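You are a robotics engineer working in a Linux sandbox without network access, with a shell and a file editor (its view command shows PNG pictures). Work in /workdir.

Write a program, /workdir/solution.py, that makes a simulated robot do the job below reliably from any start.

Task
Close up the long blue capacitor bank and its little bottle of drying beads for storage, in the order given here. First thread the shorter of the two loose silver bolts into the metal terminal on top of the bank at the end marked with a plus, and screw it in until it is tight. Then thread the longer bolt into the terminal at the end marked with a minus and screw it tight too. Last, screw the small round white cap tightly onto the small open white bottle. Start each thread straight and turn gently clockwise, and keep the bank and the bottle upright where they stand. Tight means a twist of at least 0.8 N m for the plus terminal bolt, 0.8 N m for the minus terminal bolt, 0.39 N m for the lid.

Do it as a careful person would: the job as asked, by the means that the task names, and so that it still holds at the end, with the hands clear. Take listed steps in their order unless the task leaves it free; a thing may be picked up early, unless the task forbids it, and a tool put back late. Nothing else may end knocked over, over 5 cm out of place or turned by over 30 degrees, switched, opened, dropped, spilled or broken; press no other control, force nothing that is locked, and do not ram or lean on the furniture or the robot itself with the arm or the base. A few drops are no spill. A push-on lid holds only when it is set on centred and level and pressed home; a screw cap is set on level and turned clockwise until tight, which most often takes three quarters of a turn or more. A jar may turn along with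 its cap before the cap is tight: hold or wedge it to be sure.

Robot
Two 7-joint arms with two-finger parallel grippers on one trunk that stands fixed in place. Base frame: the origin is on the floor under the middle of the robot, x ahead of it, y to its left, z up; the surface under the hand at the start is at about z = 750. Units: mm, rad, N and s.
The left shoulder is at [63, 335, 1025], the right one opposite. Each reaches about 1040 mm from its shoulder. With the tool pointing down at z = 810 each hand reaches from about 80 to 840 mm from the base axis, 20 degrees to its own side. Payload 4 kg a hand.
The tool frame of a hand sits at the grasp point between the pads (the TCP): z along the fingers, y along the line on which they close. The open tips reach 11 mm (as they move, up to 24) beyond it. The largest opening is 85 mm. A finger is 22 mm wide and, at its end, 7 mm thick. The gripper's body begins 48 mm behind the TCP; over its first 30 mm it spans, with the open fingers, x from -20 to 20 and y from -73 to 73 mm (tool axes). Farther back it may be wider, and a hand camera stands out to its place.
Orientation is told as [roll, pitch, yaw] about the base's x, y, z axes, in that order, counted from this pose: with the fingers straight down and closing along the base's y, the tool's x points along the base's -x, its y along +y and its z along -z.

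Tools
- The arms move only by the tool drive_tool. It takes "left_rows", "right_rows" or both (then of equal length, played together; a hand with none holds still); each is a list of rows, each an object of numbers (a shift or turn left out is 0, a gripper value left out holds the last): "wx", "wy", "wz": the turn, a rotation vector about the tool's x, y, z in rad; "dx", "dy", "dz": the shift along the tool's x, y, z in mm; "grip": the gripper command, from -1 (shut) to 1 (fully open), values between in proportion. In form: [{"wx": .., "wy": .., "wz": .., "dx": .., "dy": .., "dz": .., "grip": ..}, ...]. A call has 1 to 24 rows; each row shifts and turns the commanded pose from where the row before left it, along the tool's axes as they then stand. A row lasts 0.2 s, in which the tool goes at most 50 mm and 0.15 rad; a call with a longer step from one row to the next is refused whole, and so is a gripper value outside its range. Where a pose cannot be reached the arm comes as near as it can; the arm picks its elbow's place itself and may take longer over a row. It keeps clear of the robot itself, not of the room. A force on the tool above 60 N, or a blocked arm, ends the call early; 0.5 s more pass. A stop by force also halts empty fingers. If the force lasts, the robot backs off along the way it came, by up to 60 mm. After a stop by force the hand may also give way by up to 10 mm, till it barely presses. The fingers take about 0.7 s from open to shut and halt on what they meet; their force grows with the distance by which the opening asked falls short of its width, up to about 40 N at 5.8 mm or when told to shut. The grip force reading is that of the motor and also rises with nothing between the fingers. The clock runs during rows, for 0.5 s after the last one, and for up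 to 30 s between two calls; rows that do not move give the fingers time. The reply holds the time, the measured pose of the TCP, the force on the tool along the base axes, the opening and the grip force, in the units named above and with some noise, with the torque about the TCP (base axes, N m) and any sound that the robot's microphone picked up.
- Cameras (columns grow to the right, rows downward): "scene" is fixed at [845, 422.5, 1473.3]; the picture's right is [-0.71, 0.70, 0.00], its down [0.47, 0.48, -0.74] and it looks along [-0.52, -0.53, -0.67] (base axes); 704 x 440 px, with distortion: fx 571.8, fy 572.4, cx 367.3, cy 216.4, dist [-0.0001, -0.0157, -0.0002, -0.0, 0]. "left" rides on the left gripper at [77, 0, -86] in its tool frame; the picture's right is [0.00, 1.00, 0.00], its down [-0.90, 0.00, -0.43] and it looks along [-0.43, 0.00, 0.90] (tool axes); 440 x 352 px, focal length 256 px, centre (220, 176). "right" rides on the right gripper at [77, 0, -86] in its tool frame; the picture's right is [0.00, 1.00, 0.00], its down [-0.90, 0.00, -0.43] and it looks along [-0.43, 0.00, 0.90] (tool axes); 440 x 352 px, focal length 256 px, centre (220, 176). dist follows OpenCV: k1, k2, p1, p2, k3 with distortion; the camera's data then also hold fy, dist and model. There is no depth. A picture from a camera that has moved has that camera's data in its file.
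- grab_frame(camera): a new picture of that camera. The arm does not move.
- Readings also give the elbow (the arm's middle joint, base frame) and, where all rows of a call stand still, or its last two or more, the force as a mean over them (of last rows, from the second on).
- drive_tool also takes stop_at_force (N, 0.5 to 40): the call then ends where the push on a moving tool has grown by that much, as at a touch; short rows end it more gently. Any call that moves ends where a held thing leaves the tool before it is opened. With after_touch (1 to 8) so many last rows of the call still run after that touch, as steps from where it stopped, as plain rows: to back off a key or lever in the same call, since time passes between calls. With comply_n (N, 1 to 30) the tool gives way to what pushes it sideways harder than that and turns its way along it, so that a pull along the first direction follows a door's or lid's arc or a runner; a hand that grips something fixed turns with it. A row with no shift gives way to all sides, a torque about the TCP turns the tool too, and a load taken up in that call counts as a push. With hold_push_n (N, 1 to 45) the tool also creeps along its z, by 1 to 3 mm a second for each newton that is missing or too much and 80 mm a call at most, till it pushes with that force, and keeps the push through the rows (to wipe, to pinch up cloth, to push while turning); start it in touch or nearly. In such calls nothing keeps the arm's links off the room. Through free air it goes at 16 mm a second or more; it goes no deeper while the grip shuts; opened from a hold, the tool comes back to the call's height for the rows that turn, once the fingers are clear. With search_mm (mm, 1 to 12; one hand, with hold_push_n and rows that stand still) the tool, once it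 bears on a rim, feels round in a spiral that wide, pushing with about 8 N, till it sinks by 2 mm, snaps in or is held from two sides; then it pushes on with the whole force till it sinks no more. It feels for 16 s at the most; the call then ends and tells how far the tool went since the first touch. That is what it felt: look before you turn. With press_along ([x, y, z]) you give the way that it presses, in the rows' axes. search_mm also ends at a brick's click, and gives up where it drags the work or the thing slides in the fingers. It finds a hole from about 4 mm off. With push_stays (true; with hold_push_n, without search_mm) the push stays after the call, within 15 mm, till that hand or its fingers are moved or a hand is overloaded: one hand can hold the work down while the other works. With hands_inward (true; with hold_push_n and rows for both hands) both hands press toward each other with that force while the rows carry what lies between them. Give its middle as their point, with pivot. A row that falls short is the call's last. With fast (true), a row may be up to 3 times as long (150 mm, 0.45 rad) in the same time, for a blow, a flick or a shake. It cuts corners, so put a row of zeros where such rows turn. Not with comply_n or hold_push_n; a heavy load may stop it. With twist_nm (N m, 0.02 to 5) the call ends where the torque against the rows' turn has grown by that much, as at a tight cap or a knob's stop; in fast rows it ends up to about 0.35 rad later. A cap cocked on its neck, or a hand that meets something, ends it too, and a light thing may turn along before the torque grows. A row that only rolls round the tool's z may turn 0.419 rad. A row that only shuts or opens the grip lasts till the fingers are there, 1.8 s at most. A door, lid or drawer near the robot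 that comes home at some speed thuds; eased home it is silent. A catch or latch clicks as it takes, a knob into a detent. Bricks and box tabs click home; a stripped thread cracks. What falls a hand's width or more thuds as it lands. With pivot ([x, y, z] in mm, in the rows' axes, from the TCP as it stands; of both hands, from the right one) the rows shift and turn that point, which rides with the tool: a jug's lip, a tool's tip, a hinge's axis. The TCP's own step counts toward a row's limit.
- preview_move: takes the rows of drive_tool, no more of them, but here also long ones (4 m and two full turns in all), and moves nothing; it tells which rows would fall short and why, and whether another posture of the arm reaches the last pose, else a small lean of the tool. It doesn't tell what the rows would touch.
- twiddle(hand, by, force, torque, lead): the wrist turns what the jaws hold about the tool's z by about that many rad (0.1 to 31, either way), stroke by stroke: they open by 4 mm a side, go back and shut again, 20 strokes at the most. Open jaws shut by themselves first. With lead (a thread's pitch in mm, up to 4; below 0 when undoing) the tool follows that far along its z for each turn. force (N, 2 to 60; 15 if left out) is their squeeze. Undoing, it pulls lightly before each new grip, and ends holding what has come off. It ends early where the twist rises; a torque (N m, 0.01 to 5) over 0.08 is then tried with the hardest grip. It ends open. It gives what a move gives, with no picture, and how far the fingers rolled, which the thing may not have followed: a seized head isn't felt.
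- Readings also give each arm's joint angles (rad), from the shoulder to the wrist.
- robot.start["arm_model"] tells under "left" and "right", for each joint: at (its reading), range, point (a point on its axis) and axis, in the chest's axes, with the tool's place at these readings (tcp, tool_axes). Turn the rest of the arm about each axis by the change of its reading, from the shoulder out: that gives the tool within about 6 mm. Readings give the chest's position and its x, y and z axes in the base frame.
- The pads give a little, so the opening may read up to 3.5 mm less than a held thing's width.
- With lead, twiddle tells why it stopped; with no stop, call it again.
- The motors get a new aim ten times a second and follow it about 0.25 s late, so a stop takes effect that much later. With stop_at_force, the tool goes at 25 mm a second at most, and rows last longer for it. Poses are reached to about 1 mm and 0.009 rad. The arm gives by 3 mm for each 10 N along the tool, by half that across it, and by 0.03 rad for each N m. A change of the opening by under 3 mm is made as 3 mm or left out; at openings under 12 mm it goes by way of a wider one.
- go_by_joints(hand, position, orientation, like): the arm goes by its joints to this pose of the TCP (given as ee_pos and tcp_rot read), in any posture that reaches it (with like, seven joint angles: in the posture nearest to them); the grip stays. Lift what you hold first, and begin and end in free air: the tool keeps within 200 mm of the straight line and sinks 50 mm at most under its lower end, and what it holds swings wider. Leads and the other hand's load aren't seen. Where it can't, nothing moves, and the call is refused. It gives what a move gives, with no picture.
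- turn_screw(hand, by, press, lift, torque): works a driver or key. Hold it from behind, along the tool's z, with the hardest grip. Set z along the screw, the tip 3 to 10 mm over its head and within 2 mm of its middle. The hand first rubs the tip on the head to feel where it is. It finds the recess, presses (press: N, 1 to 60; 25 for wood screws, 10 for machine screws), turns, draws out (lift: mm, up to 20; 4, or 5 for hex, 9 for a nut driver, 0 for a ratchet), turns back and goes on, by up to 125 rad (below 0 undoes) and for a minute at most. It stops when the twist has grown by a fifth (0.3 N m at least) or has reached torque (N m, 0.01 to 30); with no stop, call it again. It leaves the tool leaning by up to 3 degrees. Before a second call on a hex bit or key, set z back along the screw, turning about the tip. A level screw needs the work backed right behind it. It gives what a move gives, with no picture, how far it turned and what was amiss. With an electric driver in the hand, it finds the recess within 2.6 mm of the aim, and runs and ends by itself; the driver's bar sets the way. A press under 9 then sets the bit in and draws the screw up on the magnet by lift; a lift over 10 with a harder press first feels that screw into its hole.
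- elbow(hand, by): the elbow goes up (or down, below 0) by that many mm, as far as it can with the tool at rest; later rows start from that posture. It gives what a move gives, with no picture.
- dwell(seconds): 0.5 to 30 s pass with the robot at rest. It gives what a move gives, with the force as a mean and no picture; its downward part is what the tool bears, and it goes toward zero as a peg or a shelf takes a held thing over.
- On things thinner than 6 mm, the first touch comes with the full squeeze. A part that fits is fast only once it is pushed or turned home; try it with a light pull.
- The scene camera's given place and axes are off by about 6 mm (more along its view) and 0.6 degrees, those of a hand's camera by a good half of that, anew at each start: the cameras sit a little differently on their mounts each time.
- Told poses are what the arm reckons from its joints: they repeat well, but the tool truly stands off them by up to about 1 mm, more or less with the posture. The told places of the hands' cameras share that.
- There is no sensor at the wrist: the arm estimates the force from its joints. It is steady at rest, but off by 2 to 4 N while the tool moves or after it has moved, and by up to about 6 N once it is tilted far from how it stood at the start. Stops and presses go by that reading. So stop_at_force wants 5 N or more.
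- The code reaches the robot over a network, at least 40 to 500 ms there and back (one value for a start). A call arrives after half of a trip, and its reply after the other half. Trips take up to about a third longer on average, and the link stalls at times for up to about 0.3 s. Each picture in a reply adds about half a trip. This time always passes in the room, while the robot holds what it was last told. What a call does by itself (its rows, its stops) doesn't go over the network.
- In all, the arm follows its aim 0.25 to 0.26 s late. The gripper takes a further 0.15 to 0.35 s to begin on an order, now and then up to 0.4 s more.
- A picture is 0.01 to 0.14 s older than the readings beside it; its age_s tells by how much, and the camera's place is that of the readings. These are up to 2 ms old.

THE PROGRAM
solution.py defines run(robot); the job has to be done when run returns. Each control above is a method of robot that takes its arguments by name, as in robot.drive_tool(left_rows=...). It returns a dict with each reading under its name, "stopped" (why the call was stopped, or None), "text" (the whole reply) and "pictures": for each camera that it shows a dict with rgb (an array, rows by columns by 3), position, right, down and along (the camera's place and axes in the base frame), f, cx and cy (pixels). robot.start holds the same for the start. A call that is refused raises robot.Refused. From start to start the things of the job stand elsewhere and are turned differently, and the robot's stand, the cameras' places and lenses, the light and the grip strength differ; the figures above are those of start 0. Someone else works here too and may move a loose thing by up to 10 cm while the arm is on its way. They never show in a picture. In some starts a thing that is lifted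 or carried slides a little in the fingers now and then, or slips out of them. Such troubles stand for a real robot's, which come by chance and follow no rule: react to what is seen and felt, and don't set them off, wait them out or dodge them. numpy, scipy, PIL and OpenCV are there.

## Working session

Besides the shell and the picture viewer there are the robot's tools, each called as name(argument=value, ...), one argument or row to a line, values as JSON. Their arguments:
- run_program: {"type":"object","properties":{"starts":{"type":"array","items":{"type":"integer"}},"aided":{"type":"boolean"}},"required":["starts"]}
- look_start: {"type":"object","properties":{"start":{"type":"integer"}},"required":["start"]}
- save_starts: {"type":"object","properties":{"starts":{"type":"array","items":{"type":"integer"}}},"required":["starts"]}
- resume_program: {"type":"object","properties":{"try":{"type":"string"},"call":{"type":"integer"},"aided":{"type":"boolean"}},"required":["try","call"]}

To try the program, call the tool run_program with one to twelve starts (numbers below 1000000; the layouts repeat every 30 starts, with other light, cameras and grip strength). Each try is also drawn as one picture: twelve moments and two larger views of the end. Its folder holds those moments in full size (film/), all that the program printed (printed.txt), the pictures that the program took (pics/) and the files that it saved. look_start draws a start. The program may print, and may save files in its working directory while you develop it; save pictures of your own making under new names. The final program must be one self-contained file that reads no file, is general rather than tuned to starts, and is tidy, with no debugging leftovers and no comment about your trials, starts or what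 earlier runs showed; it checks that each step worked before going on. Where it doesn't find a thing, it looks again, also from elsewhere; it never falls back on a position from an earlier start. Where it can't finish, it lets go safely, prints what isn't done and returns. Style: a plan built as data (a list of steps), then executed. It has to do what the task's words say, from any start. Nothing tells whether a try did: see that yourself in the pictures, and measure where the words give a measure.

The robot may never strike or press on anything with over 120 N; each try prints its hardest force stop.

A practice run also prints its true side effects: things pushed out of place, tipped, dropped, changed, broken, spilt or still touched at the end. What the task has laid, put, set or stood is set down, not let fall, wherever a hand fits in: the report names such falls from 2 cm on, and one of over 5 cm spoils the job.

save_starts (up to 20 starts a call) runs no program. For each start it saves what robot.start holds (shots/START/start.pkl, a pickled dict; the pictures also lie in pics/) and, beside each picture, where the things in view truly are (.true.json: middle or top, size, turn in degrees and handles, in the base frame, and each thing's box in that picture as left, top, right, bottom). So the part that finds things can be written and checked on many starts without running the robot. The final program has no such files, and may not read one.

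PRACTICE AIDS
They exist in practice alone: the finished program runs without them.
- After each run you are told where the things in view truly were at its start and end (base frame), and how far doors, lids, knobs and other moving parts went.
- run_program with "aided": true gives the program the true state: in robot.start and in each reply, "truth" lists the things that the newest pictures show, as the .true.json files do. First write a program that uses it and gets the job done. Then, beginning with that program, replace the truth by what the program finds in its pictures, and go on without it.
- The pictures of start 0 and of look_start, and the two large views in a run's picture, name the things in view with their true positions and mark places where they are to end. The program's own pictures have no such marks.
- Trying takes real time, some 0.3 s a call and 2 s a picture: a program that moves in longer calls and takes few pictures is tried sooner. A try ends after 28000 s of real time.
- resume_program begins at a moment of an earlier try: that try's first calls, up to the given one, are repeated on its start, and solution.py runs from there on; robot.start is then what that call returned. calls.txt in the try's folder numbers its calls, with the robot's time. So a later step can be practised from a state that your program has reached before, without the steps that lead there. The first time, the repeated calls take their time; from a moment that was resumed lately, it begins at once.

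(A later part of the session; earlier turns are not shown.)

```bash
cd /workdir/dev; cat p_job.py
```

```text
def peak(twists):
    """The greatest mean of three readings in a row."""
    return np.convolve(twists, np.ones(3) / 3).max()


def ring(radius):
    return list(radius * heading(np.arange(6) * np.pi / 3))


class Job(Table):
    """The work of the hands."""

    def __init__(self, robot):
        super().__init__(robot)
        self.stance, self.lean, self.to_turn = None, None, {}

    def carrier(self):
        return next(arm for arm in self.arms if arm.load)

    def reach(self, arm, name, *how):
        """The best way for an arm to reach down to a thing; a way that comes near the clutter counts for less."""
        clear, close = (reach_down(arm, self.posts(without), self.places[name], *how) for without in ([name], [name, "clutter"]))
        return max(clear, close._replace(merit=0.1 * close.merit), key=by_score)

    def pick(self, name, locate, width, hanging, reach):
        """Take a thing from above; locate(view, guess, search) tells where it is, twice on the way down."""
        arm, axes, place = reach.arm, reach.axes, self.places[name]
        say("  pick", name, arm.name, reach.merit, "angle", np.degrees(bearing(axes[:, 0])), "dip", np.degrees(reach.dip), reach.depth)  #D
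        self.park(self.other(arm))
        arm.grip(width + 17)
        self.travel(arm, place + reach.offset + (reach.depth + 47) * UP, axes, within=1.5)
        place = locate(arm.view(), place, 14)
        arm.move(place + reach.offset + (reach.depth + 15) * UP, axes, within=0.5)
        self.places[name] = place = locate(arm.view(), place, 4)
        arm.move(place + reach.offset, axes, step=5, within=0.5, stop_at_force=10)
        arm.take(name, width)
        st(arm, "  gripped")  #D
        self.homes.setdefault(name, place)
        arm.load = Load(name, width, hanging, (self.places.pop(name), axes), (place - arm.position) @ arm.axes, np.eye(3))
        arm.rise(25)
        arm.check_load()

    def put_back(self, arm):
        place, axes = arm.load.origin
        axes = axes @ arm.load.righting
        with contextlib.suppress(Setback):
            self.travel(arm, place + 22 * UP - axes @ arm.load.centre, axes)
        for _ in range(8):
            if arm.feel_down(36):
                return

    def bolt_moves(self, bolt, arm, posts):
        """Merit, pick and set-down of the ways to bring a lying bolt home: upright, or lying so that it can be tipped up next."""
        axis, home, length = self.lying[bolt], self.homes[bolt], BOLT_LENGTH[bolt]
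        to_flange, round_about = length / 2 - FLANGE_DOWN, np.arange(24) * np.pi / 12
        middle = at_height(self.places[bolt], TABLE + FLANGE_RADIUS - to_flange * axis[2])
        for slant, side in [(0.62, 1), (0.42, 1), (0.0, 1), (0.0, -1)]:
            dip = slant + np.arcsin(axis[2])
            centre = [4, 0, FINGERTIP - 7 * (1 - np.sin(slant)) / np.cos(slant)] - to_flange * UP @ pointing(0.0, dip)
            taking = slanted_reach(arm, posts, middle, centre * [side, 1, 1], bearing(side * axis), QUARTER + slant)
            if slant:
                placing = slanted_reach(arm, posts, at_height(home, TABLE + length / 2), centre, round_about, dip)
            else:
                handy = slanted_reach(arm, posts, at_height(home, middle[2]), centre, round_about, QUARTER + 0.62)
                placing = slanted_reach(arm, posts, handy.point, centre * [side, 1, 1], bearing(side * handy.axes[:, 0]), QUARTER)
            yield (slant + 0.03) * taking.merit * placing.merit, arm, taking, placing, slant > 0

    def stand_bolt(self, bolt):
        """Stand a bolt that has fallen over where it stood at first."""
        for _ in range(3):
            if bolt not in self.lying:
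                return
            ways = [(liking * merit, *way) for ignored, liking in [([bolt], 1.0), ([bolt, "clutter"], 0.02)] for arm in self.arms
                    for merit, *way in self.bolt_moves(bolt, arm, self.posts(ignored) + TRUNK)]
            merit, arm, taking, placing, upright = max(ways, key=by_score)
            say("  stand", merit, arm.name, upright, taking.point, np.degrees(bearing(self.lying[bolt])), taking.joints, placing.joints, np.degrees(bearing(placing.axes[:, 0])))  #D
            if not merit:
                raise Setback(f"there is no room to take the lying {bolt}")
            self.carry_over(arm, bolt, 2 * FLANGE_RADIUS, taking, placing)
            if not self.bolt_at(bolt, at_height(placing.point, TABLE), upright):
                raise Setback(f"the {bolt} did not stay as it was set down")
        raise Setback(f"the {bolt} cannot be stood up")

    def carry_over(self, arm, name, width, taking, placing):
        """Take a thing in one posture of the arm and set it down in another."""
        self.park(self.other(arm))
        self.park(arm)
        arm.grip(width + 17)
        arm.swing_above(taking)
        arm.move(taking.position + 25 * UP, taking.axes, within=0.7, stop_at_force=15)
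        arm.move(taking.position, taking.axes, step=5, within=0.5, stop_at_force=10)
        arm.take(name, width)
        st(arm, "  gripped")  #D
        arm.load = Load(name, width, 60.0, (placing.point, placing.axes), (taking.point - arm.position) @ arm.axes, np.eye(3))
        arm.rise(25)
        tr(self, arm.name, "terminal bolt", "lid")  #D
        arm.move(at_height(arm.position, SWING_HEIGHT))
        arm.swing_above(placing)
        tr(self, arm.name, "terminal bolt", "lid")  #D
        self.put_back(arm)
        st(arm, "  set down")  #D
        tr(self, arm.name, "terminal bolt", "lid")  #D
        arm.let_go()
        arm.move(arm.position - 40 * arm.axes[:, 2])
        tr(self, arm.name, "terminal bolt", "lid")  #D
        arm.move(at_height(arm.position, SWING_HEIGHT))
        arm.swing_upright(*arm.berth)

    def bolt_leans(self, bolt, terminal):
        found = [way for way in leans(self.arms, self.places[terminal] + (BOLT_LENGTH[bolt] + 12) * UP) if way[0] > 0]
        if not found:
            raise Hopeless(f"the {terminal} terminal is out of reach")
        return found

    def pick_bolt(self, bolt, terminal):
        """Take a bolt by the flange under its head, well down the pads, leaning where reach or room call for it."""
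        if bolt in self.mounted:
            return
        length = BOLT_LENGTH[bolt]
        flange = length - FLANGE_DOWN
        ways = [(merit * liking * reach.merit, reach, lean) for merit, arm, lean in self.bolt_leans(bolt, terminal)
                for depth, liking in GRIP_DEPTHS for reach in [self.reach(arm, bolt, flange - WASHER_UP, depth, lean.dip, 34)]]
        merit, reach, self.lean = max(ways, key=by_score)
        if not merit:
            raise Setback(f"there is no room to take the {bolt}")
        views = self.look_closely(self.places[bolt] - WASHER_UP * UP, SLANT, reach.arm)

        def locate(view, guess, search):
            _, foot, _ = bolt_match(views, guess - WASHER_UP * UP, length, search=search)
            score, seen, _ = bolt_match([view], foot, length, search=search)
            say("  locate", foot, score, seen - foot, [(c - foot)[:2].round(1).tolist() + [round(float(q), 2)] for v in views + [view] for c, q in [fit_outline(v, foot + WASHER_UP * UP, 4, WASHER_RADIUS)]])  #D
            if score < 0.12 or apart(seen, foot) > 4:
                raise Setback(f"the {bolt} is not where it was")
            return foot + WASHER_UP * UP

        self.pick(bolt, locate, 2 * FLANGE_RADIUS, flange, reach)

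    def bolt_stroke(self, arm, hole):
        """First bearing, tool axes and length of a stroke that turns the held bolt, upright, on its hole."""
        ways = []
        for stroke in (self.lean.stroke, QUARTER):
            for aside in np.arange(-3, 4) * 0.55:
                angles = arm.facing(hole) + aside + stroke * np.linspace(0.5, -0.5, 5)
                axes = pointing(angles, self.lean.dip) @ arm.load.righting
                ease = arm.ease(hole + (arm.hanging + 12) * UP - FINGERTIP * axes[..., 2], axes).min()
                ways.append((ease * stroke * (1 - 0.3 * abs(aside)) * (abs(aside) + stroke / 2 < 2.7), angles[0], axes[0], stroke))
        return max(ways, key=by_score)[1:]

    def start_bolt(self, bolt, terminal):
        """Stand the bolt on its hole, make sure by touch and sight that it is straight, and turn it until it catches."""
        if bolt in self.mounted:
            return
        arm, hole = self.carrier(), self.places[terminal]
        load, span = arm.load, BOLT_LENGTH[bolt] - FLANGE_DOWN - WASHER_UP

        def swing_in(view):
            swing = bolt_swing(view, arm.position + arm.axes @ load.centre + span * UP, span + 0.8, heading(angle))
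            say("  swing", np.degrees(swing @ np.cross(heading(angle), UP)), np.degrees(swing @ heading(angle)))  #D
            tr(self, arm.name, terminal + " terminal bolt")  #D
            return swing, np.linalg.norm(swing)

        for attempt, offset in enumerate([0 * UP] * 6 + ring(2.2)):
            angle, axes, stroke = self.bolt_stroke(arm, hole)
            self.travel(arm, hole + (arm.hanging + 12) * UP - 35 * heading(angle) - FINGERTIP * axes[:, 2], axes, within=1.5)
            view = arm.view()
            self.places[terminal] = hole = sight(view, "terminal", hole, 14, TERMINAL_RADIUS)
            swing, tilt = swing_in(view)
            if attempt and tilt > 0.05:
                load.centre = load.centre + span * (UP - turn(swing) @ UP) @ axes
                load.righting = load.righting @ turn(-swing @ axes)
                continue
            arm.move(hole + offset + (WASHER_UP + 15) * UP - axes @ load.centre, axes, within=0.7, stop_at_force=10)
            touched = arm.feel_down(29, force=7)
            slid = (arm.position + axes @ load.centre - hole)[2] - WASHER_UP
            st(arm, f"  touch slid {slid:.1f}")  #D
            load.centre = load.centre - touched * slid * UP @ axes
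            if touched and swing_in(arm.view())[1] < 0.1:
                turned = arm.turn_about(hole + offset, stroke, hold_push_n=6, press_along=(-UP @ arm.axes).tolist())
                if self.thread_holds(arm):
                    arm.let_go()
                    self.mounted[bolt], self.to_turn[bolt] = terminal, 2 * np.pi * THREAD_TURNS - turned
                    return
            arm.rise(4)
        raise Setback("the thread did not catch")

    def thread_holds(self, arm):
        """Pull lightly on the held bolt: it has caught if it resists rather than rises."""
        height = arm.position[2]
        st(arm, "  turned")  #D
        arm.drive([row(UP @ arm.axes)] * 9 + [{}])
        st(arm, "  pulled")  #D
        arm.check_load()
        if arm.position[2] - height + 0.25 * arm.read("contact_force")[2] > 2.5:
            return False
        arm.drive([row(-5 * UP @ arm.axes), {}])
        return True

    def run_down(self, bolt, terminal):
        """Turn a started bolt by its flange, stroke by stroke, for the length of its thread."""
        _, arm, lean = max(self.bolt_leans(bolt, terminal), key=by_score)
        hole = self.places[terminal]
        axes = pointing(arm.facing(hole) + lean.stroke / 2, lean.dip)
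        position = hole + (BOLT_LENGTH[bolt] - THREAD_DEPTH - FLANGE_DOWN) * UP + (7 - FINGERTIP) * axes[:, 2]
        say("  lean", arm.name, np.degrees(lean.dip))  #D
        self.park(self.other(arm))
        arm.grip(31)
        self.travel(arm, position + 28 * UP, axes, within=1.0)
        arm.move(position, axes, step=5, stop_at_force=10)
        while self.to_turn[bolt] > 0.1:
            stroke = min(lean.stroke, self.to_turn[bolt])
            arm.move(position, axes, within=0.7)
            arm.take(bolt, 2 * FLANGE_RADIUS)
            turned = arm.turn_about(hole, stroke, PITCH * stroke / (2 * np.pi))
            self.to_turn[bolt] = 0.0 if turned < stroke / 4 else self.to_turn[bolt] - turned
            st(arm, f"  stroke tw {arm.twist(hole):.2f} {yaws(self, arm)[:3]}")  #D
            arm.grip(31)
        arm.rise(35)
        self.places[terminal] = at_height(sight(arm.view(), "washer", at_height(hole, SEAT_Z), 9, WASHER_RADIUS), TERMINAL_Z)

    def take_stance(self, point, without, ways, liking=np.ones_like):
        """Choose how both hands work at point, and swing the holding one in, a little short of it."""
        for ignored in (without, without + ["clutter"]):
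            posts = self.posts(ignored) + TRUNK
            found = [stance for hold, turnings in ways for stance in stances(self.arms, posts, point, hold, turnings, liking)]
            for stance in sorted(found, key=by_score, reverse=True)[:12]:
                holder, hold = stance.holder, stance.hold
                self.park(stance.turner)
                self.park(holder)
                holder.grip(hold.opening)
                say("  stance", stance.merit, holder.name, np.degrees(stance.angle), np.degrees(np.array(stance.turning[:3])), stance.joints, stance.gateway)  #D
                if holder.swing_to(*side_pose(point, stance.angle, hold, BACK_OFF, SWING_HEIGHT - hold.low), stance.joints):
                    self.stance = stance, point
                    holder.move(*side_pose(point, stance.angle, hold, BACK_OFF, 70))
                    holder.move(*side_pose(point, stance.angle, hold, BACK_OFF, 12), stop_at_force=15)
                    return stance
        raise Setback("the arms find no way to work there together")

    def bring_turner(self, opening):
        """Bring the upper hand in past the holding one, to above the work; gives its axes."""
        stance, point = self.stance
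        above, axes = tips_at(at_height(point, stance.hold.passing - FINGERTIP), stance.angle + stance.turning.first, stance.turning.dip)
        stance.turner.grip(opening)
        stance.turner.move(stance.gateway, axes)
        stance.turner.move(above, axes)
        return axes

    def leave_stance(self):
        (stance, point), self.stance = self.stance, None
        holder, turner = stance.holder, stance.turner
        for arm in (turner, holder):
            arm.let_go()
        with contextlib.suppress(Setback):
            if apart(turner.position, point) < 100:
                turner.move(at_height(turner.position, stance.hold.passing))
                turner.move(stance.gateway)
            self.park(turner)
        holder.grip(stance.hold.opening)
        holder.move(side_pose(point, holder.angle, stance.hold, BACK_OFF, 12)[0])
        holder.move(at_height(holder.position, SWING_HEIGHT))
        holder.swing_upright(*holder.berth)

    def turn_stepwise(self, centres, gauge, steps, enough=np.inf):
        """Turn hands clockwise about their centres in small steps; gives what gauge reads after each."""
        twists = []
        while len(twists) < steps and peak(twists + [0]) < enough:
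            if self.link.drive({arm: arm.rows_about(centre, 0.04, step=0.021) + [{}] * 3 for arm, centre in centres.items()}):
                raise Setback("a hand was stopped while it tightened")
            twists.append(gauge())
        say("   twists", np.array(twists), "peak", peak(twists), [float(arm.read("grasp_force")) for arm in self.arms], yaws(self, self.stance[0].turner))  #D
        return twists

    def tighten_bolt(self, bolt, terminal):
        """One hand's grip is too weak for the twist, so both take the washer, from the side and from above, and turn it."""
        washer = at_height(self.places[terminal], SEAT_Z)
        stance = self.take_stance(at_height(washer, BANK_TOP + 1), [bolt], WASHER_WAYS)
        holder, turner, hold = stance.holder, stance.turner, stance.hold
        holder.move(*side_pose(washer, stance.angle, hold, 30, 12), within=1.0)
        centre = sight(holder.view(), "washer", washer, 5, WASHER_RADIUS)
        holder.move(*side_pose(centre, stance.angle, hold, 0, 5), step=12, within=0.6, stop_at_force=10)
        holder.touch_down(20)
        holder.rise(1)
        st(holder, "  side touch")  #D
        axes = self.bring_turner(hold.opening)
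        turner.move(at_height(washer, BANK_TOP + 40) - FINGERTIP * axes[:, 2], axes, within=1.0, stop_at_force=10)
        turner.move(at_height(washer, BANK_TOP + 10) - FINGERTIP * axes[:, 2], axes, within=0.5, stop_at_force=10)
        turner.touch_down(24)
        turner.rise(1.6)
        st(turner, "  top touch")  #D
        twist = self.twist_washer({holder: centre, turner: washer}, hold)
        self.leave_stance()
        if not twist:
            self.to_turn[bolt] = 2 * np.pi
            raise Setback(f"the {bolt} still turns freely")
        if twist < BOLT_TWIST:
            print(f"The {bolt} is as tight as both hands can turn it, but they felt only {twist:.2f} N m.")

    def twist_washer(self, centres, hold):
        """Turn with both hands, pass by pass, until the twist is ample or grows no more; gives the twist, zero if not seated."""
        angles, steps, peaks, idle = {arm: arm.angle for arm in centres}, int(hold.swing / 0.04), [], 0.0

        def sweep(enough=np.inf):
            twists = self.turn_stepwise(centres, lambda: sum(arm.twist(centre) for arm, centre in centres.items()) - idle, steps, enough)
            self.link.drive({arm: [grip_row(hold.opening), {}, {}] for arm in centres})
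            self.link.drive({arm: arm.rows_about(centre, wrap(arm.angle - angles[arm])) + [{}] for arm, centre in centres.items()})
            return twists

        idle, ample = np.mean(sweep()), 1.45 * BOLT_TWIST
        for _ in range(12):
            for arm in centres:
                arm.take("washer", 2 * WASHER_RADIUS)
            peaks.append(peak(sweep(ample)))
            firm = sum(twist > 0.55 for twist in peaks)
            if max(peaks) >= ample or firm >= (3 if max(peaks) > BOLT_TWIST + 0.1 else 5):
                return max(peaks)
            if len(peaks) == 5 and not firm:
                break
        return 0.0

    def pick_cap(self):
        """Note how the bottle stands, and take the cap with the arm that reaches both best."""
        if "cap" in self.mounted:
            return
        if not self.bottle_at(self.places["bottle"]):
            raise Setback("the bottle is not where it was")
        ways = [(reach.merit * self.over_bottle(arm).merit, reach) for arm in self.arms
                for reach in [self.reach(arm, "cap", 0, CAP_HEIGHT - 2, QUARTER, 48)]]
        merit, reach = max(ways, key=by_score)
        if not merit:
            raise Setback("neither arm reaches both the cap and the bottle")
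        self.pick("cap", lambda view, *near: sight(view, "cap", *near, CAP_RADIUS), 2 * CAP_RADIUS, CAP_HEIGHT, reach)

    def over_bottle(self, arm):
        return self.reach(arm, "bottle", CAPPED_Z - MOUTH_Z, CAP_HEIGHT - 2, QUARTER, 45)

    def set_cap(self):
        """Set the cap level on the neck; the height at which it touches tells whether it sits over the rim or on it."""
        if "cap" in self.mounted:
            return
        arm, mouth = self.carrier(), self.places["bottle"]
        axes = self.over_bottle(arm).axes
        self.travel(arm, mouth + (CAP_HEIGHT + 62) * UP - axes @ arm.load.centre, axes, within=1.5)
        view = arm.view()
        self.places["bottle"] = mouth = sight(view, "bottle", mouth, 10, *MOUTH_AXES)
        hand, held = arm.position, arm.axes @ arm.load.centre
        cap = sight(view, "cap", hand + held, 10, CAP_RADIUS) - hand
        if apart(cap, held) > 1.2:
            arm.move(mouth + 6 * axes[:, 1] + (CAP_HEIGHT + 12) * UP - held, axes, within=1.0, stop_at_force=15)
            arm.touch_down(24)
            held[2] = MOUTH_Z + CAP_HEIGHT - arm.position[2]
            st(arm, f"  rim: cap slid {(arm.axes @ arm.load.centre - held)[2]:.1f}")  #D
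            arm.rise(3)
            cap = sight(view, "cap", hand + held, 10, CAP_RADIUS) - hand
        else:
            arm.move(mouth + (CAP_HEIGHT + 12) * UP - cap, axes, within=1.0, stop_at_force=15)
        for offset in [0 * UP, *ring(1.0), *ring(2.0), *ring(3.2)]:
            arm.move(mouth + offset + (CAP_HEIGHT + 3) * UP - cap, axes, step=5, within=0.5)
            arm.touch_down(22)
            st(arm, f"  cap top {arm.position[2] + cap[2]:.1f} off {(arm.position + cap - mouth)[:2].round(1)}")  #D
            if arm.position[2] + cap[2] < CAPPED_Z + 2.8:
                arm.let_go()
                self.mounted["cap"] = "bottle"
                arm.rise(25)
                tr(self, arm.name, "lid", "bottle")  #D
                return
            arm.rise(3)
        raise Setback("the cap does not go over the neck")

    def bottle_askew(self, angle):
        """How far the bottle's long axis is turned from a holding hand's bearing."""
        return wrap(2 * (self.bottle_lie - angle)) / 2

    def hold_bottle(self):
        """Hold the bottle from the side, best so that its oval body wedges against the cap's turn, and come down round the cap."""
        def liking(angle):
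            return 0.2 + 0.8 * ramp(abs(self.bottle_askew(angle - 0.44)), 1.05, 0.7)

        cap = at_height(self.places["bottle"], CAPPED_Z)
        stance = self.take_stance(at_height(cap, MOUTH_Z - 5), ["bottle", "cap"], [(BOTTLE_HOLD, CAP_TURNINGS)], liking)
        holder, turner, hold = stance.holder, stance.turner, stance.hold
        holder.move(*side_pose(cap, stance.angle, hold, 45, 12), within=1.0, stop_at_force=15)
        sight(holder.view(), "cap", cap, 8, CAP_RADIUS)
        holder.move(*side_pose(cap, stance.angle, hold), step=12, within=0.6, stop_at_force=10)
        holder.take("bottle", sum(BOTTLE_AXES), 10)
        st(holder, f"  side grip, askew {np.degrees(self.bottle_askew(stance.angle)):.0f}")  #D
        axes = self.bring_turner(46)
        turner.move(cap + (FINGERTIP + 30) * UP, axes, within=1.0)
        cap = sight(turner.view(), "cap", cap, 8, CAP_RADIUS)
        self.places["bottle"] = at_height(cap, MOUTH_Z)
        tr(self, turner.name, "lid", "bottle")  #D
        turner.move(cap + (FINGERTIP - CAP_HEIGHT + 2.5) * UP, axes, step=10, within=0.5, stop_at_force=10)

    def screw_cap(self):
        """Turn the cap in strokes until it resists, then in small steps until it is tight."""
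        stance, mouth = self.stance[0], self.places["bottle"]
        holder, turner, axes, idle = stance.holder, stance.turner, stance.turner.axes, 0.0

        def gauge():
            return (2 * turner.twist(mouth) - holder.twist(mouth)) / 3 - idle

        def regrip():
            turner.grip(44)
            turner.move(at_height(mouth, turner.position[2]), axes, within=0.7)
            turner.take("cap", 2 * CAP_RADIUS)

        idle = np.mean(self.turn_stepwise({turner: mouth}, gauge, 6))
        for _ in range(round(6 * np.pi / stance.turning.stroke)):
            regrip()
            stopped = turner.drive(turner.rows_about(mouth, stance.turning.stroke, step=0.1) + [{}], hold_push_n=6, twist_nm=0.3)
            st(turner, f"  cap tw {gauge():.2f} {holder.opening} {yaws(self, turner)[3:]}")  #D
            if stopped or gauge() > 0.3:
                regrip()
                if peak(self.turn_stepwise({turner: mouth}, gauge, 14, 1.45 * CAP_TWIST)) > 1.15 * CAP_TWIST:
                    break
        else:
            raise Setback("the cap does not get tight")
        self.square_bottle()
        self.leave_stance()

    def square_bottle(self):
        """Turn the bottle back by its cap if it went round in the holding hand, whose opening tells by how much."""
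        stance, (long, short) = self.stance[0], BOTTLE_AXES
        before = self.bottle_askew(stance.angle)
        askew = np.arcsin(np.sqrt(ramp(((stance.holder.opening + 0.7) / 2) ** 2, short ** 2, long ** 2)))
        turned = (np.copysign(askew * (askew > 0.25), before) - before + 2.4) % np.pi - 2.4
        stance.holder.grip(stance.hold.opening)
        if abs(turned) > 0.25:
            stance.turner.drive(stance.turner.rows_about(self.places["bottle"], turned, step=0.05) + [{}])
        say("  bottle turned", np.degrees(turned), yaws(self, stance.turner)[3:])  #D

    def back_off(self):
        """After a setback: put back what is carried, let go, and bring both hands clear."""
        for arm in self.arms:
            if arm.still_holds():
                with contextlib.suppress(Setback):
                    self.put_back(arm)
            if arm.load:
                self.lost[arm.load.name] = arm.position
            arm.let_go()
        if self.stance:
            with contextlib.suppress(Setback):
                self.leave_stance()
        for arm in sorted(self.arms, key=lambda arm: arm.position[2], reverse=True):
            with contextlib.suppress(Setback):
                self.park(arm)


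Step = collections.namedtuple("Step", "stage words action things", defaults=[()])

PLAN = [
    Step("search", "look over the table", Job.survey),
    Step("search", "find the cap", Job.find_cap),
    Step("left camera", "calibrate the left camera", Job.calibrate, ("left",)),
    Step("right camera", "calibrate the right camera", Job.calibrate, ("right",)),
    Step("search", "find the bank", Job.find_bank),
    Step("signs", "read the signs on the bank", Job.read_signs),
    Step("search", "find the bottle", Job.find_bottle),
    Step("search", "find the long bolt", Job.find_bolt, ("long bolt",)),
    Step("search", "find the short bolt", Job.find_bolt, ("short bolt",)),
    Step("search", "note what else is on the table", Job.find_clutter),
    Step("search", "stand the short bolt up if it lies", Job.stand_bolt, ("short bolt",)),
    Step("search", "stand the long bolt up if it lies", Job.stand_bolt, ("long bolt",)),
    Step("plus", "pick up the short bolt", Job.pick_bolt, ("short bolt", "plus")),
    Step("plus", "thread the short bolt into the plus terminal", Job.start_bolt, ("short bolt", "plus")),
    Step("plus", "screw the short bolt in", Job.run_down, ("short bolt", "plus")),
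    Step("plus", "tighten the short bolt", Job.tighten_bolt, ("short bolt", "plus")),
    Step("minus", "pick up the long bolt", Job.pick_bolt, ("long bolt", "minus")),
    Step("minus", "thread the long bolt into the minus terminal", Job.start_bolt, ("long bolt", "minus")),
    Step("minus", "screw the long bolt in", Job.run_down, ("long bolt", "minus")),
    Step("minus", "tighten the long bolt", Job.tighten_bolt, ("long bolt", "minus")),
    Step("cap", "pick up the cap", Job.pick_cap),
    Step("cap", "set the cap on the bottle", Job.set_cap),
    Step("cap", "take hold of the bottle", Job.hold_bottle),
    Step("cap", "screw the cap tight", Job.screw_cap),
]


def run(robot):
    """Work through the plan; a setback calls for a new search and for the steps of its own stage again."""
    job, done, setbacks = Job(robot), set(), collections.Counter()
    hook(job, robot)  #D
    while len(done) < len(PLAN):
        step = next(step for step in PLAN if step not in done)
        say("STEP", job.link.readings["t"], step.words)  #D
        try:
            step.action(job, *step.things)
            done.add(step)
        except Setback as trouble:
            print(f"Could not {step.words}: {trouble}.")
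            say("SETBACK", trouble)  #D
            job.back_off()
            setbacks[step] += 1
            if setbacks[step] == TRIES or isinstance(trouble, Hopeless):
                left = [other.words for other in PLAN[PLAN.index(step):] if other not in done]
                print(f"Not done: {'; '.join(left)}.")
                return
            done -= {other for other in PLAN if other.stage in ("search", step.stage)}
    print("Both bolts and the cap are screwed on.")
```

```bash
cd /workdir/dev; cat p_find.py p_plan.py
```

```text
def score_map(view, kind, centre, half, step):
    score, height = KINDS[kind]
    layer = functools.lru_cache(None)(lambda z: Patch(view, at_height(centre, z), half, step))
    return layer(height), score(layer)


def support(views, kind, point):
    """How much the better two of the three steepest views of point show such a thing there."""
    views = sorted((view for view in views if view.sees(point, 10)), key=lambda view: apart(view.place, point) / (view.place - point)[2])
    scores = [0.0, 0.0]
    for view in views[:3]:
        patch, score = score_map(view, kind, point, 45, 1.0)
        scores.append(score[np.linalg.norm(patch.points - point, axis=-1) < 7].max())
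    return np.mean(sorted(scores)[-2:])


def spots(views, kind):
    """Places where some view shows what may be such a thing."""
    peaks, places = [], []
    for view in views:
        patch, score = score_map(view, kind, view.on_plane(view.middle, TABLE), 380, 1.25)
        peaks += patch.peaks(score, 0.12)[:4]
    for _, place in sorted(peaks, key=by_score, reverse=True):
        if place[0] > NEAR_EDGE and all(apart(place, other) > 12 for other in places):
            places.append(place)
    return places


def candidates(views, kind):
    """Support and place of each spot, best first."""
    return sorted(((support(views, kind, place), place) for place in spots(views, kind)), key=by_score, reverse=True)


def bolt_shape(axis, length):
    """Rim points of a bolt's shank, washer, nut, flange and head, from its middle; axis runs from tip to head."""
    across, t = unit(np.cross(axis, [0.3, 0.1, 1.0])), np.arange(24)[:, None] * np.pi / 12
    rim = np.cos(t) * across + np.sin(t) * np.cross(axis, across)
    sizes = [(0, length - 7, 4), (WASHER_UP - 1.6, WASHER_UP, WASHER_RADIUS), (10, 18, 7),
             (length - 8, length - 6, FLANGE_RADIUS), (length - 6, length - 0.5, 7)]
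    return np.array([np.r_[low * axis + radius * rim, high * axis + radius * rim] for low, high, radius in sizes]) - length / 2 * axis


def bolt_postures(length, upright, count):
    """Height of a bolt's middle over what it rests on, and its possible axes: on its tip, or lying on washer and flange."""
    if upright:
        return length / 2, [UP]
    slope = np.arctan2(WASHER_RADIUS - FLANGE_RADIUS, length - FLANGE_DOWN - WASHER_UP)
    axes = np.cos(slope) * heading(np.arange(count) * 2 * np.pi / count) - np.sin(slope) * UP
    return FLANGE_RADIUS + (length / 2 - FLANGE_DOWN) * np.sin(slope), axes


def correlate(image, kernel):
    return cv2.matchTemplate(np.asarray(image, np.float32), np.asarray(kernel, np.float32), cv2.TM_CCORR)


def silhouette_match(view, middle, shapes, search):
    """For each shape and each level shift of it: how well edges follow its outline, and how much of it is in sight."""
    flats = (view.behind(middle + shapes, middle[2]) - middle)[..., :2]
    half, found = int(abs(flats).max()) + 9, []
    patch = Patch(view, middle, half + search, 1.0)
    bank = cv2.morphologyEx(patch.blue().astype(np.uint8), cv2.MORPH_OPEN, np.ones((5, 5)))
    free = (1 - cv2.dilate(bank, np.ones((7, 7))) * (middle[2] < BANK_TOP)) * patch.seen
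    for flat in flats:
        mask = np.zeros((4 * half + 2,) * 2, np.uint8)
        for corners in np.rint((flat + half + 0.25) * 32).astype(np.int32):
            cv2.fillConvexPoly(mask, cv2.convexHull(corners), 1, shift=4)
        mask = cv2.resize(mask.astype(np.float32), None, fx=0.5, fy=0.5, interpolation=cv2.INTER_AREA)
        down, right = np.gradient(cv2.GaussianBlur(mask, (0, 0), 0.7))
        rim = np.hypot(down, right)
        outline = (right + 1j * down) ** 2 / (rim + 1e-6) / rim.sum()
        band = abs(cv2.distanceTransform((mask < 0.5).astype(np.uint8), cv2.DIST_L2, 3) - 2.5 * patch.pixel - 3) < 2
        edges = cv2.dilate(sum(correlate(part(patch.grain) * free, part(outline)) for part in (np.real, np.imag)), np.ones((3, 3)))
        found.append((edges - 0.5 * correlate(patch.busy * free, band / band.sum()), correlate(free, rim / rim.sum())))
    return np.swapaxes(found, 0, 1)


def shape_match(views, foot, height, shapes, search):
    """How much the views show one of the shapes at a height over a point near foot; then that point, and which shape."""
    middle, total, weights = foot + height * UP, np.zeros((len(shapes),) + (2 * search + 1,) * 2), 0.3
    for view in views:
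        if view.sees(middle, 20) and apart(view.place, middle) < 1.5 * (view.place[2] - foot[2]):
            match, in_sight = silhouette_match(view, middle, shapes, search)
            weight = in_sight * min(1.0, 1.2 / view.pixel_size(middle)) ** 2
            total, weights = total + weight * match, weights + weight * in_sight
    score = total / weights
    best, y, x = np.unravel_index(score.argmax(), score.shape)
    rows, columns = np.indices(score.shape[1:]) - search
    crest = ramp(score[best], score.max() - 0.1, score.max()) * (np.hypot(rows + search - y, columns + search - x) < 4)
    return score.max(), foot + [np.average(columns, weights=crest), np.average(rows, weights=crest), 0], best


def bolt_match(views, foot, length, upright=True, search=8):
    """How much the views show a bolt of that length near foot; then the point under its middle, and its axis."""
    height, axes = bolt_postures(length, upright, 24 if search > 20 else 120)
    score, foot, best = shape_match(views, foot, height, np.array([bolt_shape(axis, length) for axis in axes]), search)
    return score, foot, axes[best]


def bottle_match(views, place, capped):
    """How much the views show the bottle near place; then its mouth, and the bearing of its long axis."""
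    angles, rim = np.arange(20) * np.pi / 20, heading(np.arange(24) * np.pi / 12)
    neck = (CAP_RADIUS, CAP_RADIUS) if capped else NECK_AXES
    parts = [[(0, BOTTLE_AXES), (45, BOTTLE_AXES), (56, (16.0, 13.5))], [(56, neck), (60, neck), (70 if capped else 64, neck)]]
    shape = np.array([np.vstack([rim * [*half_axes, 0] + (z - 32) * UP for z, half_axes in part]) for part in parts])
    score, foot, best = shape_match(views, at_height(place, TABLE), 32, np.array([shape @ turn(angle * UP).T for angle in angles]), 8)
    return score, at_height(foot, MOUTH_Z), angles[best]


def bolt_swing(view, flange, span, forward):
    """The turn by which a bolt that is held at its flange has left the upright, told by the near rim of its washer."""
    ahead, aside = np.mgrid[-60:61, -25:26].reshape(2, -1, 1) * 0.008
    swings, washer = ahead * np.cross(forward, UP) + aside * forward, flange - span * UP
    rim = (WASHER_RADIUS * heading(bearing(forward) + np.linspace(-1.5, 1.5, 31)) - span * UP) @ np.swapaxes(turn(swings), 1, 2)
    patch = Patch(view, washer, 60, 0.4)
    flat = (view.behind(flange + rim, washer[2]) - patch.points[0, 0]) / patch.step
    cells = np.rint(flat).astype(int).clip(0, len(patch.points) - 1)
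    normal = 1j * np.gradient(flat[..., 0] + 1j * flat[..., 1], axis=1)
    match = (patch.edges[cells[..., 1], cells[..., 0]] * (abs(normal) / normal) ** 2).real.mean(1)
    return swings[(match - 0.15 * np.linalg.norm(swings, axis=1)).argmax()]


def cross_bar(views, terminal, other):
    """How dark the cross bar of the sign beside a terminal is, as a share of its long bar."""
    along = unit(at_height(other - terminal, 0))
    span = np.arange(-24, 25) * 0.5
    grid = at_height(terminal, BANK_TOP) + (SIGN_INWARD + span[None, :, None]) * along + span[:, None, None] * np.cross(UP, along)
    bar = np.zeros((23, 23))
    for columns in (slice(1, 8), slice(15, 22)):
        bar[10:13, columns], bar[5:8, columns], bar[15:18, columns] = -2, 1, 1
    sums = np.zeros(2)
    for view in views:
        tone = np.log(view.colours(grid)[..., 2] + 10)
        tone = np.minimum(tone, np.median(tone) + 0.1)
        long_bar, cross = correlate(tone, bar), correlate(tone, bar.T)
        best = (long_bar + 0.5 * cross.clip(0)).argmax()
        sums += cross.flat[best], long_bar.flat[best]
    return sums[0] / max(sums[1], 4.0)


def other_things(views, bare):
    """Points of the table, 20 mm apart, that no view shows bare; the table is bare round the point bare."""
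    free = seen = np.uint8(0)
    for view in views:
        patch = Patch(view, np.array([560.0, 0.0, TABLE]), 760, 2.5)
        points = patch.points
        near = patch.seen & (np.linalg.norm(points - view.place, axis=-1) < 620)
        calm = near & (patch.mean(patch.busy, 5) < 0.25) & patch.plain()
        if calm.sum() > 100:
            shade = np.log((cv2.blur(patch.rgb, (3, 3)) + 8) / (np.median(patch.rgb[calm], 0) + 8))
            alike = calm & (abs(shade - shade[..., 1:2]).max(-1) < 0.22) & (shade[..., 1] > -0.9)
            free = free | cv2.morphologyEx(alike.astype(np.uint8), cv2.MORPH_OPEN, np.ones((7, 7)))
            seen = seen | near
    if not free.any():
        return np.zeros((0, 3))
    labels = cv2.connectedComponents(free)[1]
    around = labels[(free > 0) & (np.linalg.norm(points - bare, axis=-1) < 100)]
    if not len(around):
        return np.zeros((0, 3))
    table, hull = (labels == np.bincount(around).argmax()).astype(np.uint8), np.zeros_like(free)
    cv2.fillConvexPoly(hull, cv2.convexHull(cv2.findNonZero(table)), 1)
    things = cv2.morphologyEx(cv2.erode(hull, np.ones((13, 13))) & seen & (1 - table), cv2.MORPH_OPEN, np.ones((9, 9)))
    return points[::8, ::8][(things - cv2.erode(things, np.ones((17, 17))))[::8, ::8] > 0]

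@dataclasses.dataclass
class Load:
    """A thing in the fingers: its centre is told in the tool's axes, and righting turns these so that it hangs upright."""

    name: str
    width: float
    hanging: float
    origin: tuple
    centre: np.ndarray
    righting: np.ndarray


Reach = collections.namedtuple("Reach", "merit arm offset axes dip depth")
Slant = collections.namedtuple("Slant", "merit point joints position axes")
Lean = collections.namedtuple("Lean", "dip stroke favour")
Hold = collections.namedtuple("Hold", "dip past low swing opening passing")
Turning = collections.namedtuple("Turning", "first stroke dip favour")
Stance = collections.namedtuple("Stance", "merit holder turner hold angle joints turning gateway")

HAND_COLUMN = np.array([(0, 0, 0, 40), (0, 0, 100, 105), (0, 0, 200, 70), (0, 0, WRIST_BACK, 60)])
LEANS = [Lean(QUARTER, np.pi, 1.0)] + [Lean(QUARTER - lean, 2 * np.pi / 3, 0.9 - 0.5 * lean) for lean in (0.15, 0.3, 0.45, 0.6)]
GRIP_DEPTHS = [(24.0, 1.0), (16.0, 0.5), (8.0, 0.2)]
WASHER_HOLDS = [(Hold(dip=np.radians(10), past=6.0, low=BANK_TOP + 1, swing=swing, opening=40.0, passing=TABLE + 200), liking)
                for swing, liking in [(0.46, 1.0), (0.37, 0.2), (0.25, 0.04)]]
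BOTTLE_HOLD = Hold(dip=np.radians(10), past=10.0, low=TABLE + 27, swing=0.0, opening=51.0, passing=TABLE + 230)
WASHER_WAYS = [(hold, [Turning(first, hold.swing, dip, favour * liking) for first in (QUARTER, -QUARTER)
                       for dip, favour in [(QUARTER, 1.0), (QUARTER - 0.1, 0.5)]]) for hold, liking in WASHER_HOLDS]
CAP_TURNINGS = [Turning(first, stroke, QUARTER, favour * (1 - 0.1 * abs(first - stroke / 2)))
                for stroke, favour in [(QUARTER, 1.0), (QUARTER / 2, 0.6)]
                for first in np.linspace(stroke - 2.2, 2.2, 9)]


def side_pose(point, angle, hold, back=0.0, lift=0.0):
    """Pose of a nearly level hand whose lowest pad corner lies a little past the axis at point."""
    axes = pointing(angle, hold.dip)
    corner = at_height(point, hold.low + lift) + (hold.past - back) * heading(angle)
    return corner - axes @ [-PAD_HALF_WIDTH, 0, FINGERTIP], axes


def tips_at(point, angle, dip=QUARTER):
    """Pose of a hand from above whose shut fingertips are at point."""
    axes = pointing(angle, dip)
    return point - FINGERTIP * axes[..., 2], axes


def gap_between(balls, others):
    offsets = balls[..., :, None, :3] - others[..., None, :, :3]
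    return (np.linalg.norm(offsets, axis=-1) - balls[..., :, None, 3] - others[..., None, :, 3]).min((-1, -2))


def reach_down(arm, posts, place, rise, depth, dip, opening):
    """The roomiest way to bring the pads, to a depth, round a point that is rise above place, with place in sight."""
    aside = np.radians(np.arange(-150, 151, 10))
    axes = pointing(arm.facing(place) + aside, dip)
    offsets = rise * UP + (depth - FINGERTIP) * axes[..., 2]
    room = clearance(hand_balls(place + offsets, axes, opening), posts, table=False)
    sight_line = place + np.linspace(0, 1, 9)[:, None] * (offsets + axes @ CAMERA + (depth + 15) * UP)[:, None]
    in_sight = clearance(np.pad(sight_line, [(0, 0), (0, 0), (0, 1)]), posts, table=False)
    merits = ramp(room, 0, 15) * ramp(in_sight, 4, 14) * (1 - 0.05 * abs(aside)) * (1 + 0.1 * ramp(room, 15, 40))
    merits *= arm.ease(place + offsets, axes) * arm.ease(at_height(place, TABLE + 230), axes)
    best = merits.argmax()
    return Reach(merits[best], arm, offsets[best], axes[best], dip, depth)


def leans(arms, point):
    """Merit, arm and lean of each way to turn something from above with the fingertips at point."""
    return [(lean.favour * arm.ease(*tips_at(point, arm.facing(point) + np.array([0, lean.stroke / 2]), lean.dip)).min(), arm, lean)
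            for arm in arms for lean in LEANS]


def gateway(turner, point, angle, height, obstacles):
    """Merit and place of the better spot beside the holding hand by which the upper one comes and goes."""
    found = []
    for side in (QUARTER, -QUARTER):
        place = at_height(point + 130 * heading(angle + side), height)
        path = np.pad(np.linspace(turner.berth[0], place, 12), [(0, 0), (0, 1)])
        gap = gap_between(np.vstack(path[:, None] + HAND_COLUMN), obstacles)
        found.append((ramp(gap, 0, 30) * turner.ease(place, pointing(0.0)) * (1 - apart(place, turner.berth[0]) / 1e4), place))
    return max(found, key=by_score)


def postures(arm, posts, poses, opening, resting=0):
    """Merit of each series of poses from a posture of its own; then that posture, and balls for the arm and the hand."""
    scatter = np.random.default_rng(0).uniform(-1, 1, (len(poses[0][0]), 7)) * [0.6, 0.3, 1.2, 0.2, 2.5, 1.5, 2.5]
    joints, reached = arm.follow(poses, scatter)
    links = np.stack([arm.link_balls(posture) for posture in joints], 1)
    hands = np.stack([hand_balls(*pose, opening) for pose in poses], 1)
    merits = np.clip([reached, clearance(hands[..., resting:, :], posts, table=False).min(1) / 8,
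                      clearance(links, posts).min(1) / 50, arm.slack(joints) / 0.4,
                      ramp(arm.frames(joints[2])[2][:, 3, 2], TABLE + 150, TABLE + 450)], 0, 1).prod(0)
    return merits, joints[0], links, hands


def slanted_reach(arm, posts, point, held, angles, dip):
    """The best way to bring a point that is told in the tool's axes as held down to point, at a dip and at one of the bearings."""
    axes = pointing(np.resize(angles, 360), dip)
    position = point - axes @ held
    poses = [(position + (SWING_HEIGHT - position[0, 2]) * UP, axes), (position - 40 * axes[..., 2], axes), (position, axes)]
    merits, joints, _, _ = postures(arm, posts, poses, 36.0)
    best = merits.argmax()
    return Slant(merits[best], point, joints[best], position[best], axes[best])


def side_holds(holder, posts, point, hold):
    """Merit, bearing and first posture of each way to hold from the side, with balls for its arm and hand."""
    angles = np.repeat(np.arange(60) * np.pi / 30, 12)
    poses = [side_pose(point, angles, hold, BACK_OFF, SWING_HEIGHT - hold.low), side_pose(point, angles, hold, BACK_OFF),
             side_pose(point, angles, hold), side_pose(point, angles - hold.swing, hold)]
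    merits, joints, links, hands = postures(holder, posts, poses, hold.opening, resting=4 if hold.low > BANK_TOP else 0)
    best = (np.argsort(-merits.reshape(60, -1), 1)[:, :3] + 12 * np.arange(60)[:, None]).ravel()
    return [(merits[i], angles[i], joints[i], links[i, 2:], hands[i, 2]) for i in best if merits[i] > 0.01]


def top_holds(turner, posts, point, dip):
    """Merit of reaching point from above at each of 60 bearings, with balls for the arm and the hand."""
    bearings = np.arange(60) * np.pi / 30
    pose = tips_at(np.tile(point, (60, 1)), bearings, dip)
    (joints,), reached = turner.follow([pose], np.zeros((60, 7)))
    hands, links = hand_balls(*pose, 40.0), turner.link_balls(joints)
    room = clearance(hands[:, 4 if point[2] > BANK_TOP else 0:], posts, table=False)
    reached = reached * turner.ease(at_height(point, max(point[2], TABLE + 160)), pose[1])
    return reached * ramp(abs(wrap(bearings - turner.facing(point))), 3.0, 2.0) * ramp(room, 0, 8), links, hands


def stances(arms, posts, point, hold, turnings, liking=np.ones_like):
    """Ways for one hand to hold from the side while the other turns from above at point, best first."""
    found = []
    for holder, turner in (arms, arms[::-1]):
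        above = {dip: top_holds(turner, posts, point, dip) for dip in {turning.dip for turning in turnings}}
        for merit, angle, joints, links, hand in side_holds(holder, posts, point, hold):
            passage, spot = gateway(turner, point, angle, hold.passing, np.vstack([*links, hand, [*(point + 45 * UP), 20]]))
            for turning in turnings:
                ease, upper_links, upper_hand = above[turning.dip]
                swept = np.rint((angle + turning.first - np.linspace(0, turning.stroke, 9)) * 30 / np.pi).astype(int) % 60
                upper = np.r_[upper_links[swept[4]], upper_hand[swept[4]]]
                between = min(gap_between(links, upper).min(), gap_between(hand, upper_links[swept[4]]))
                total = merit * passage * turning.favour * ease[swept].min() * ramp(between, 0, 70) * liking(angle)
                found.append(Stance(total, holder, turner, hold, angle, joints, turning, spot))
    return sorted((stance for stance in found if stance.merit > 0.002), key=lambda stance: -stance.merit)
```

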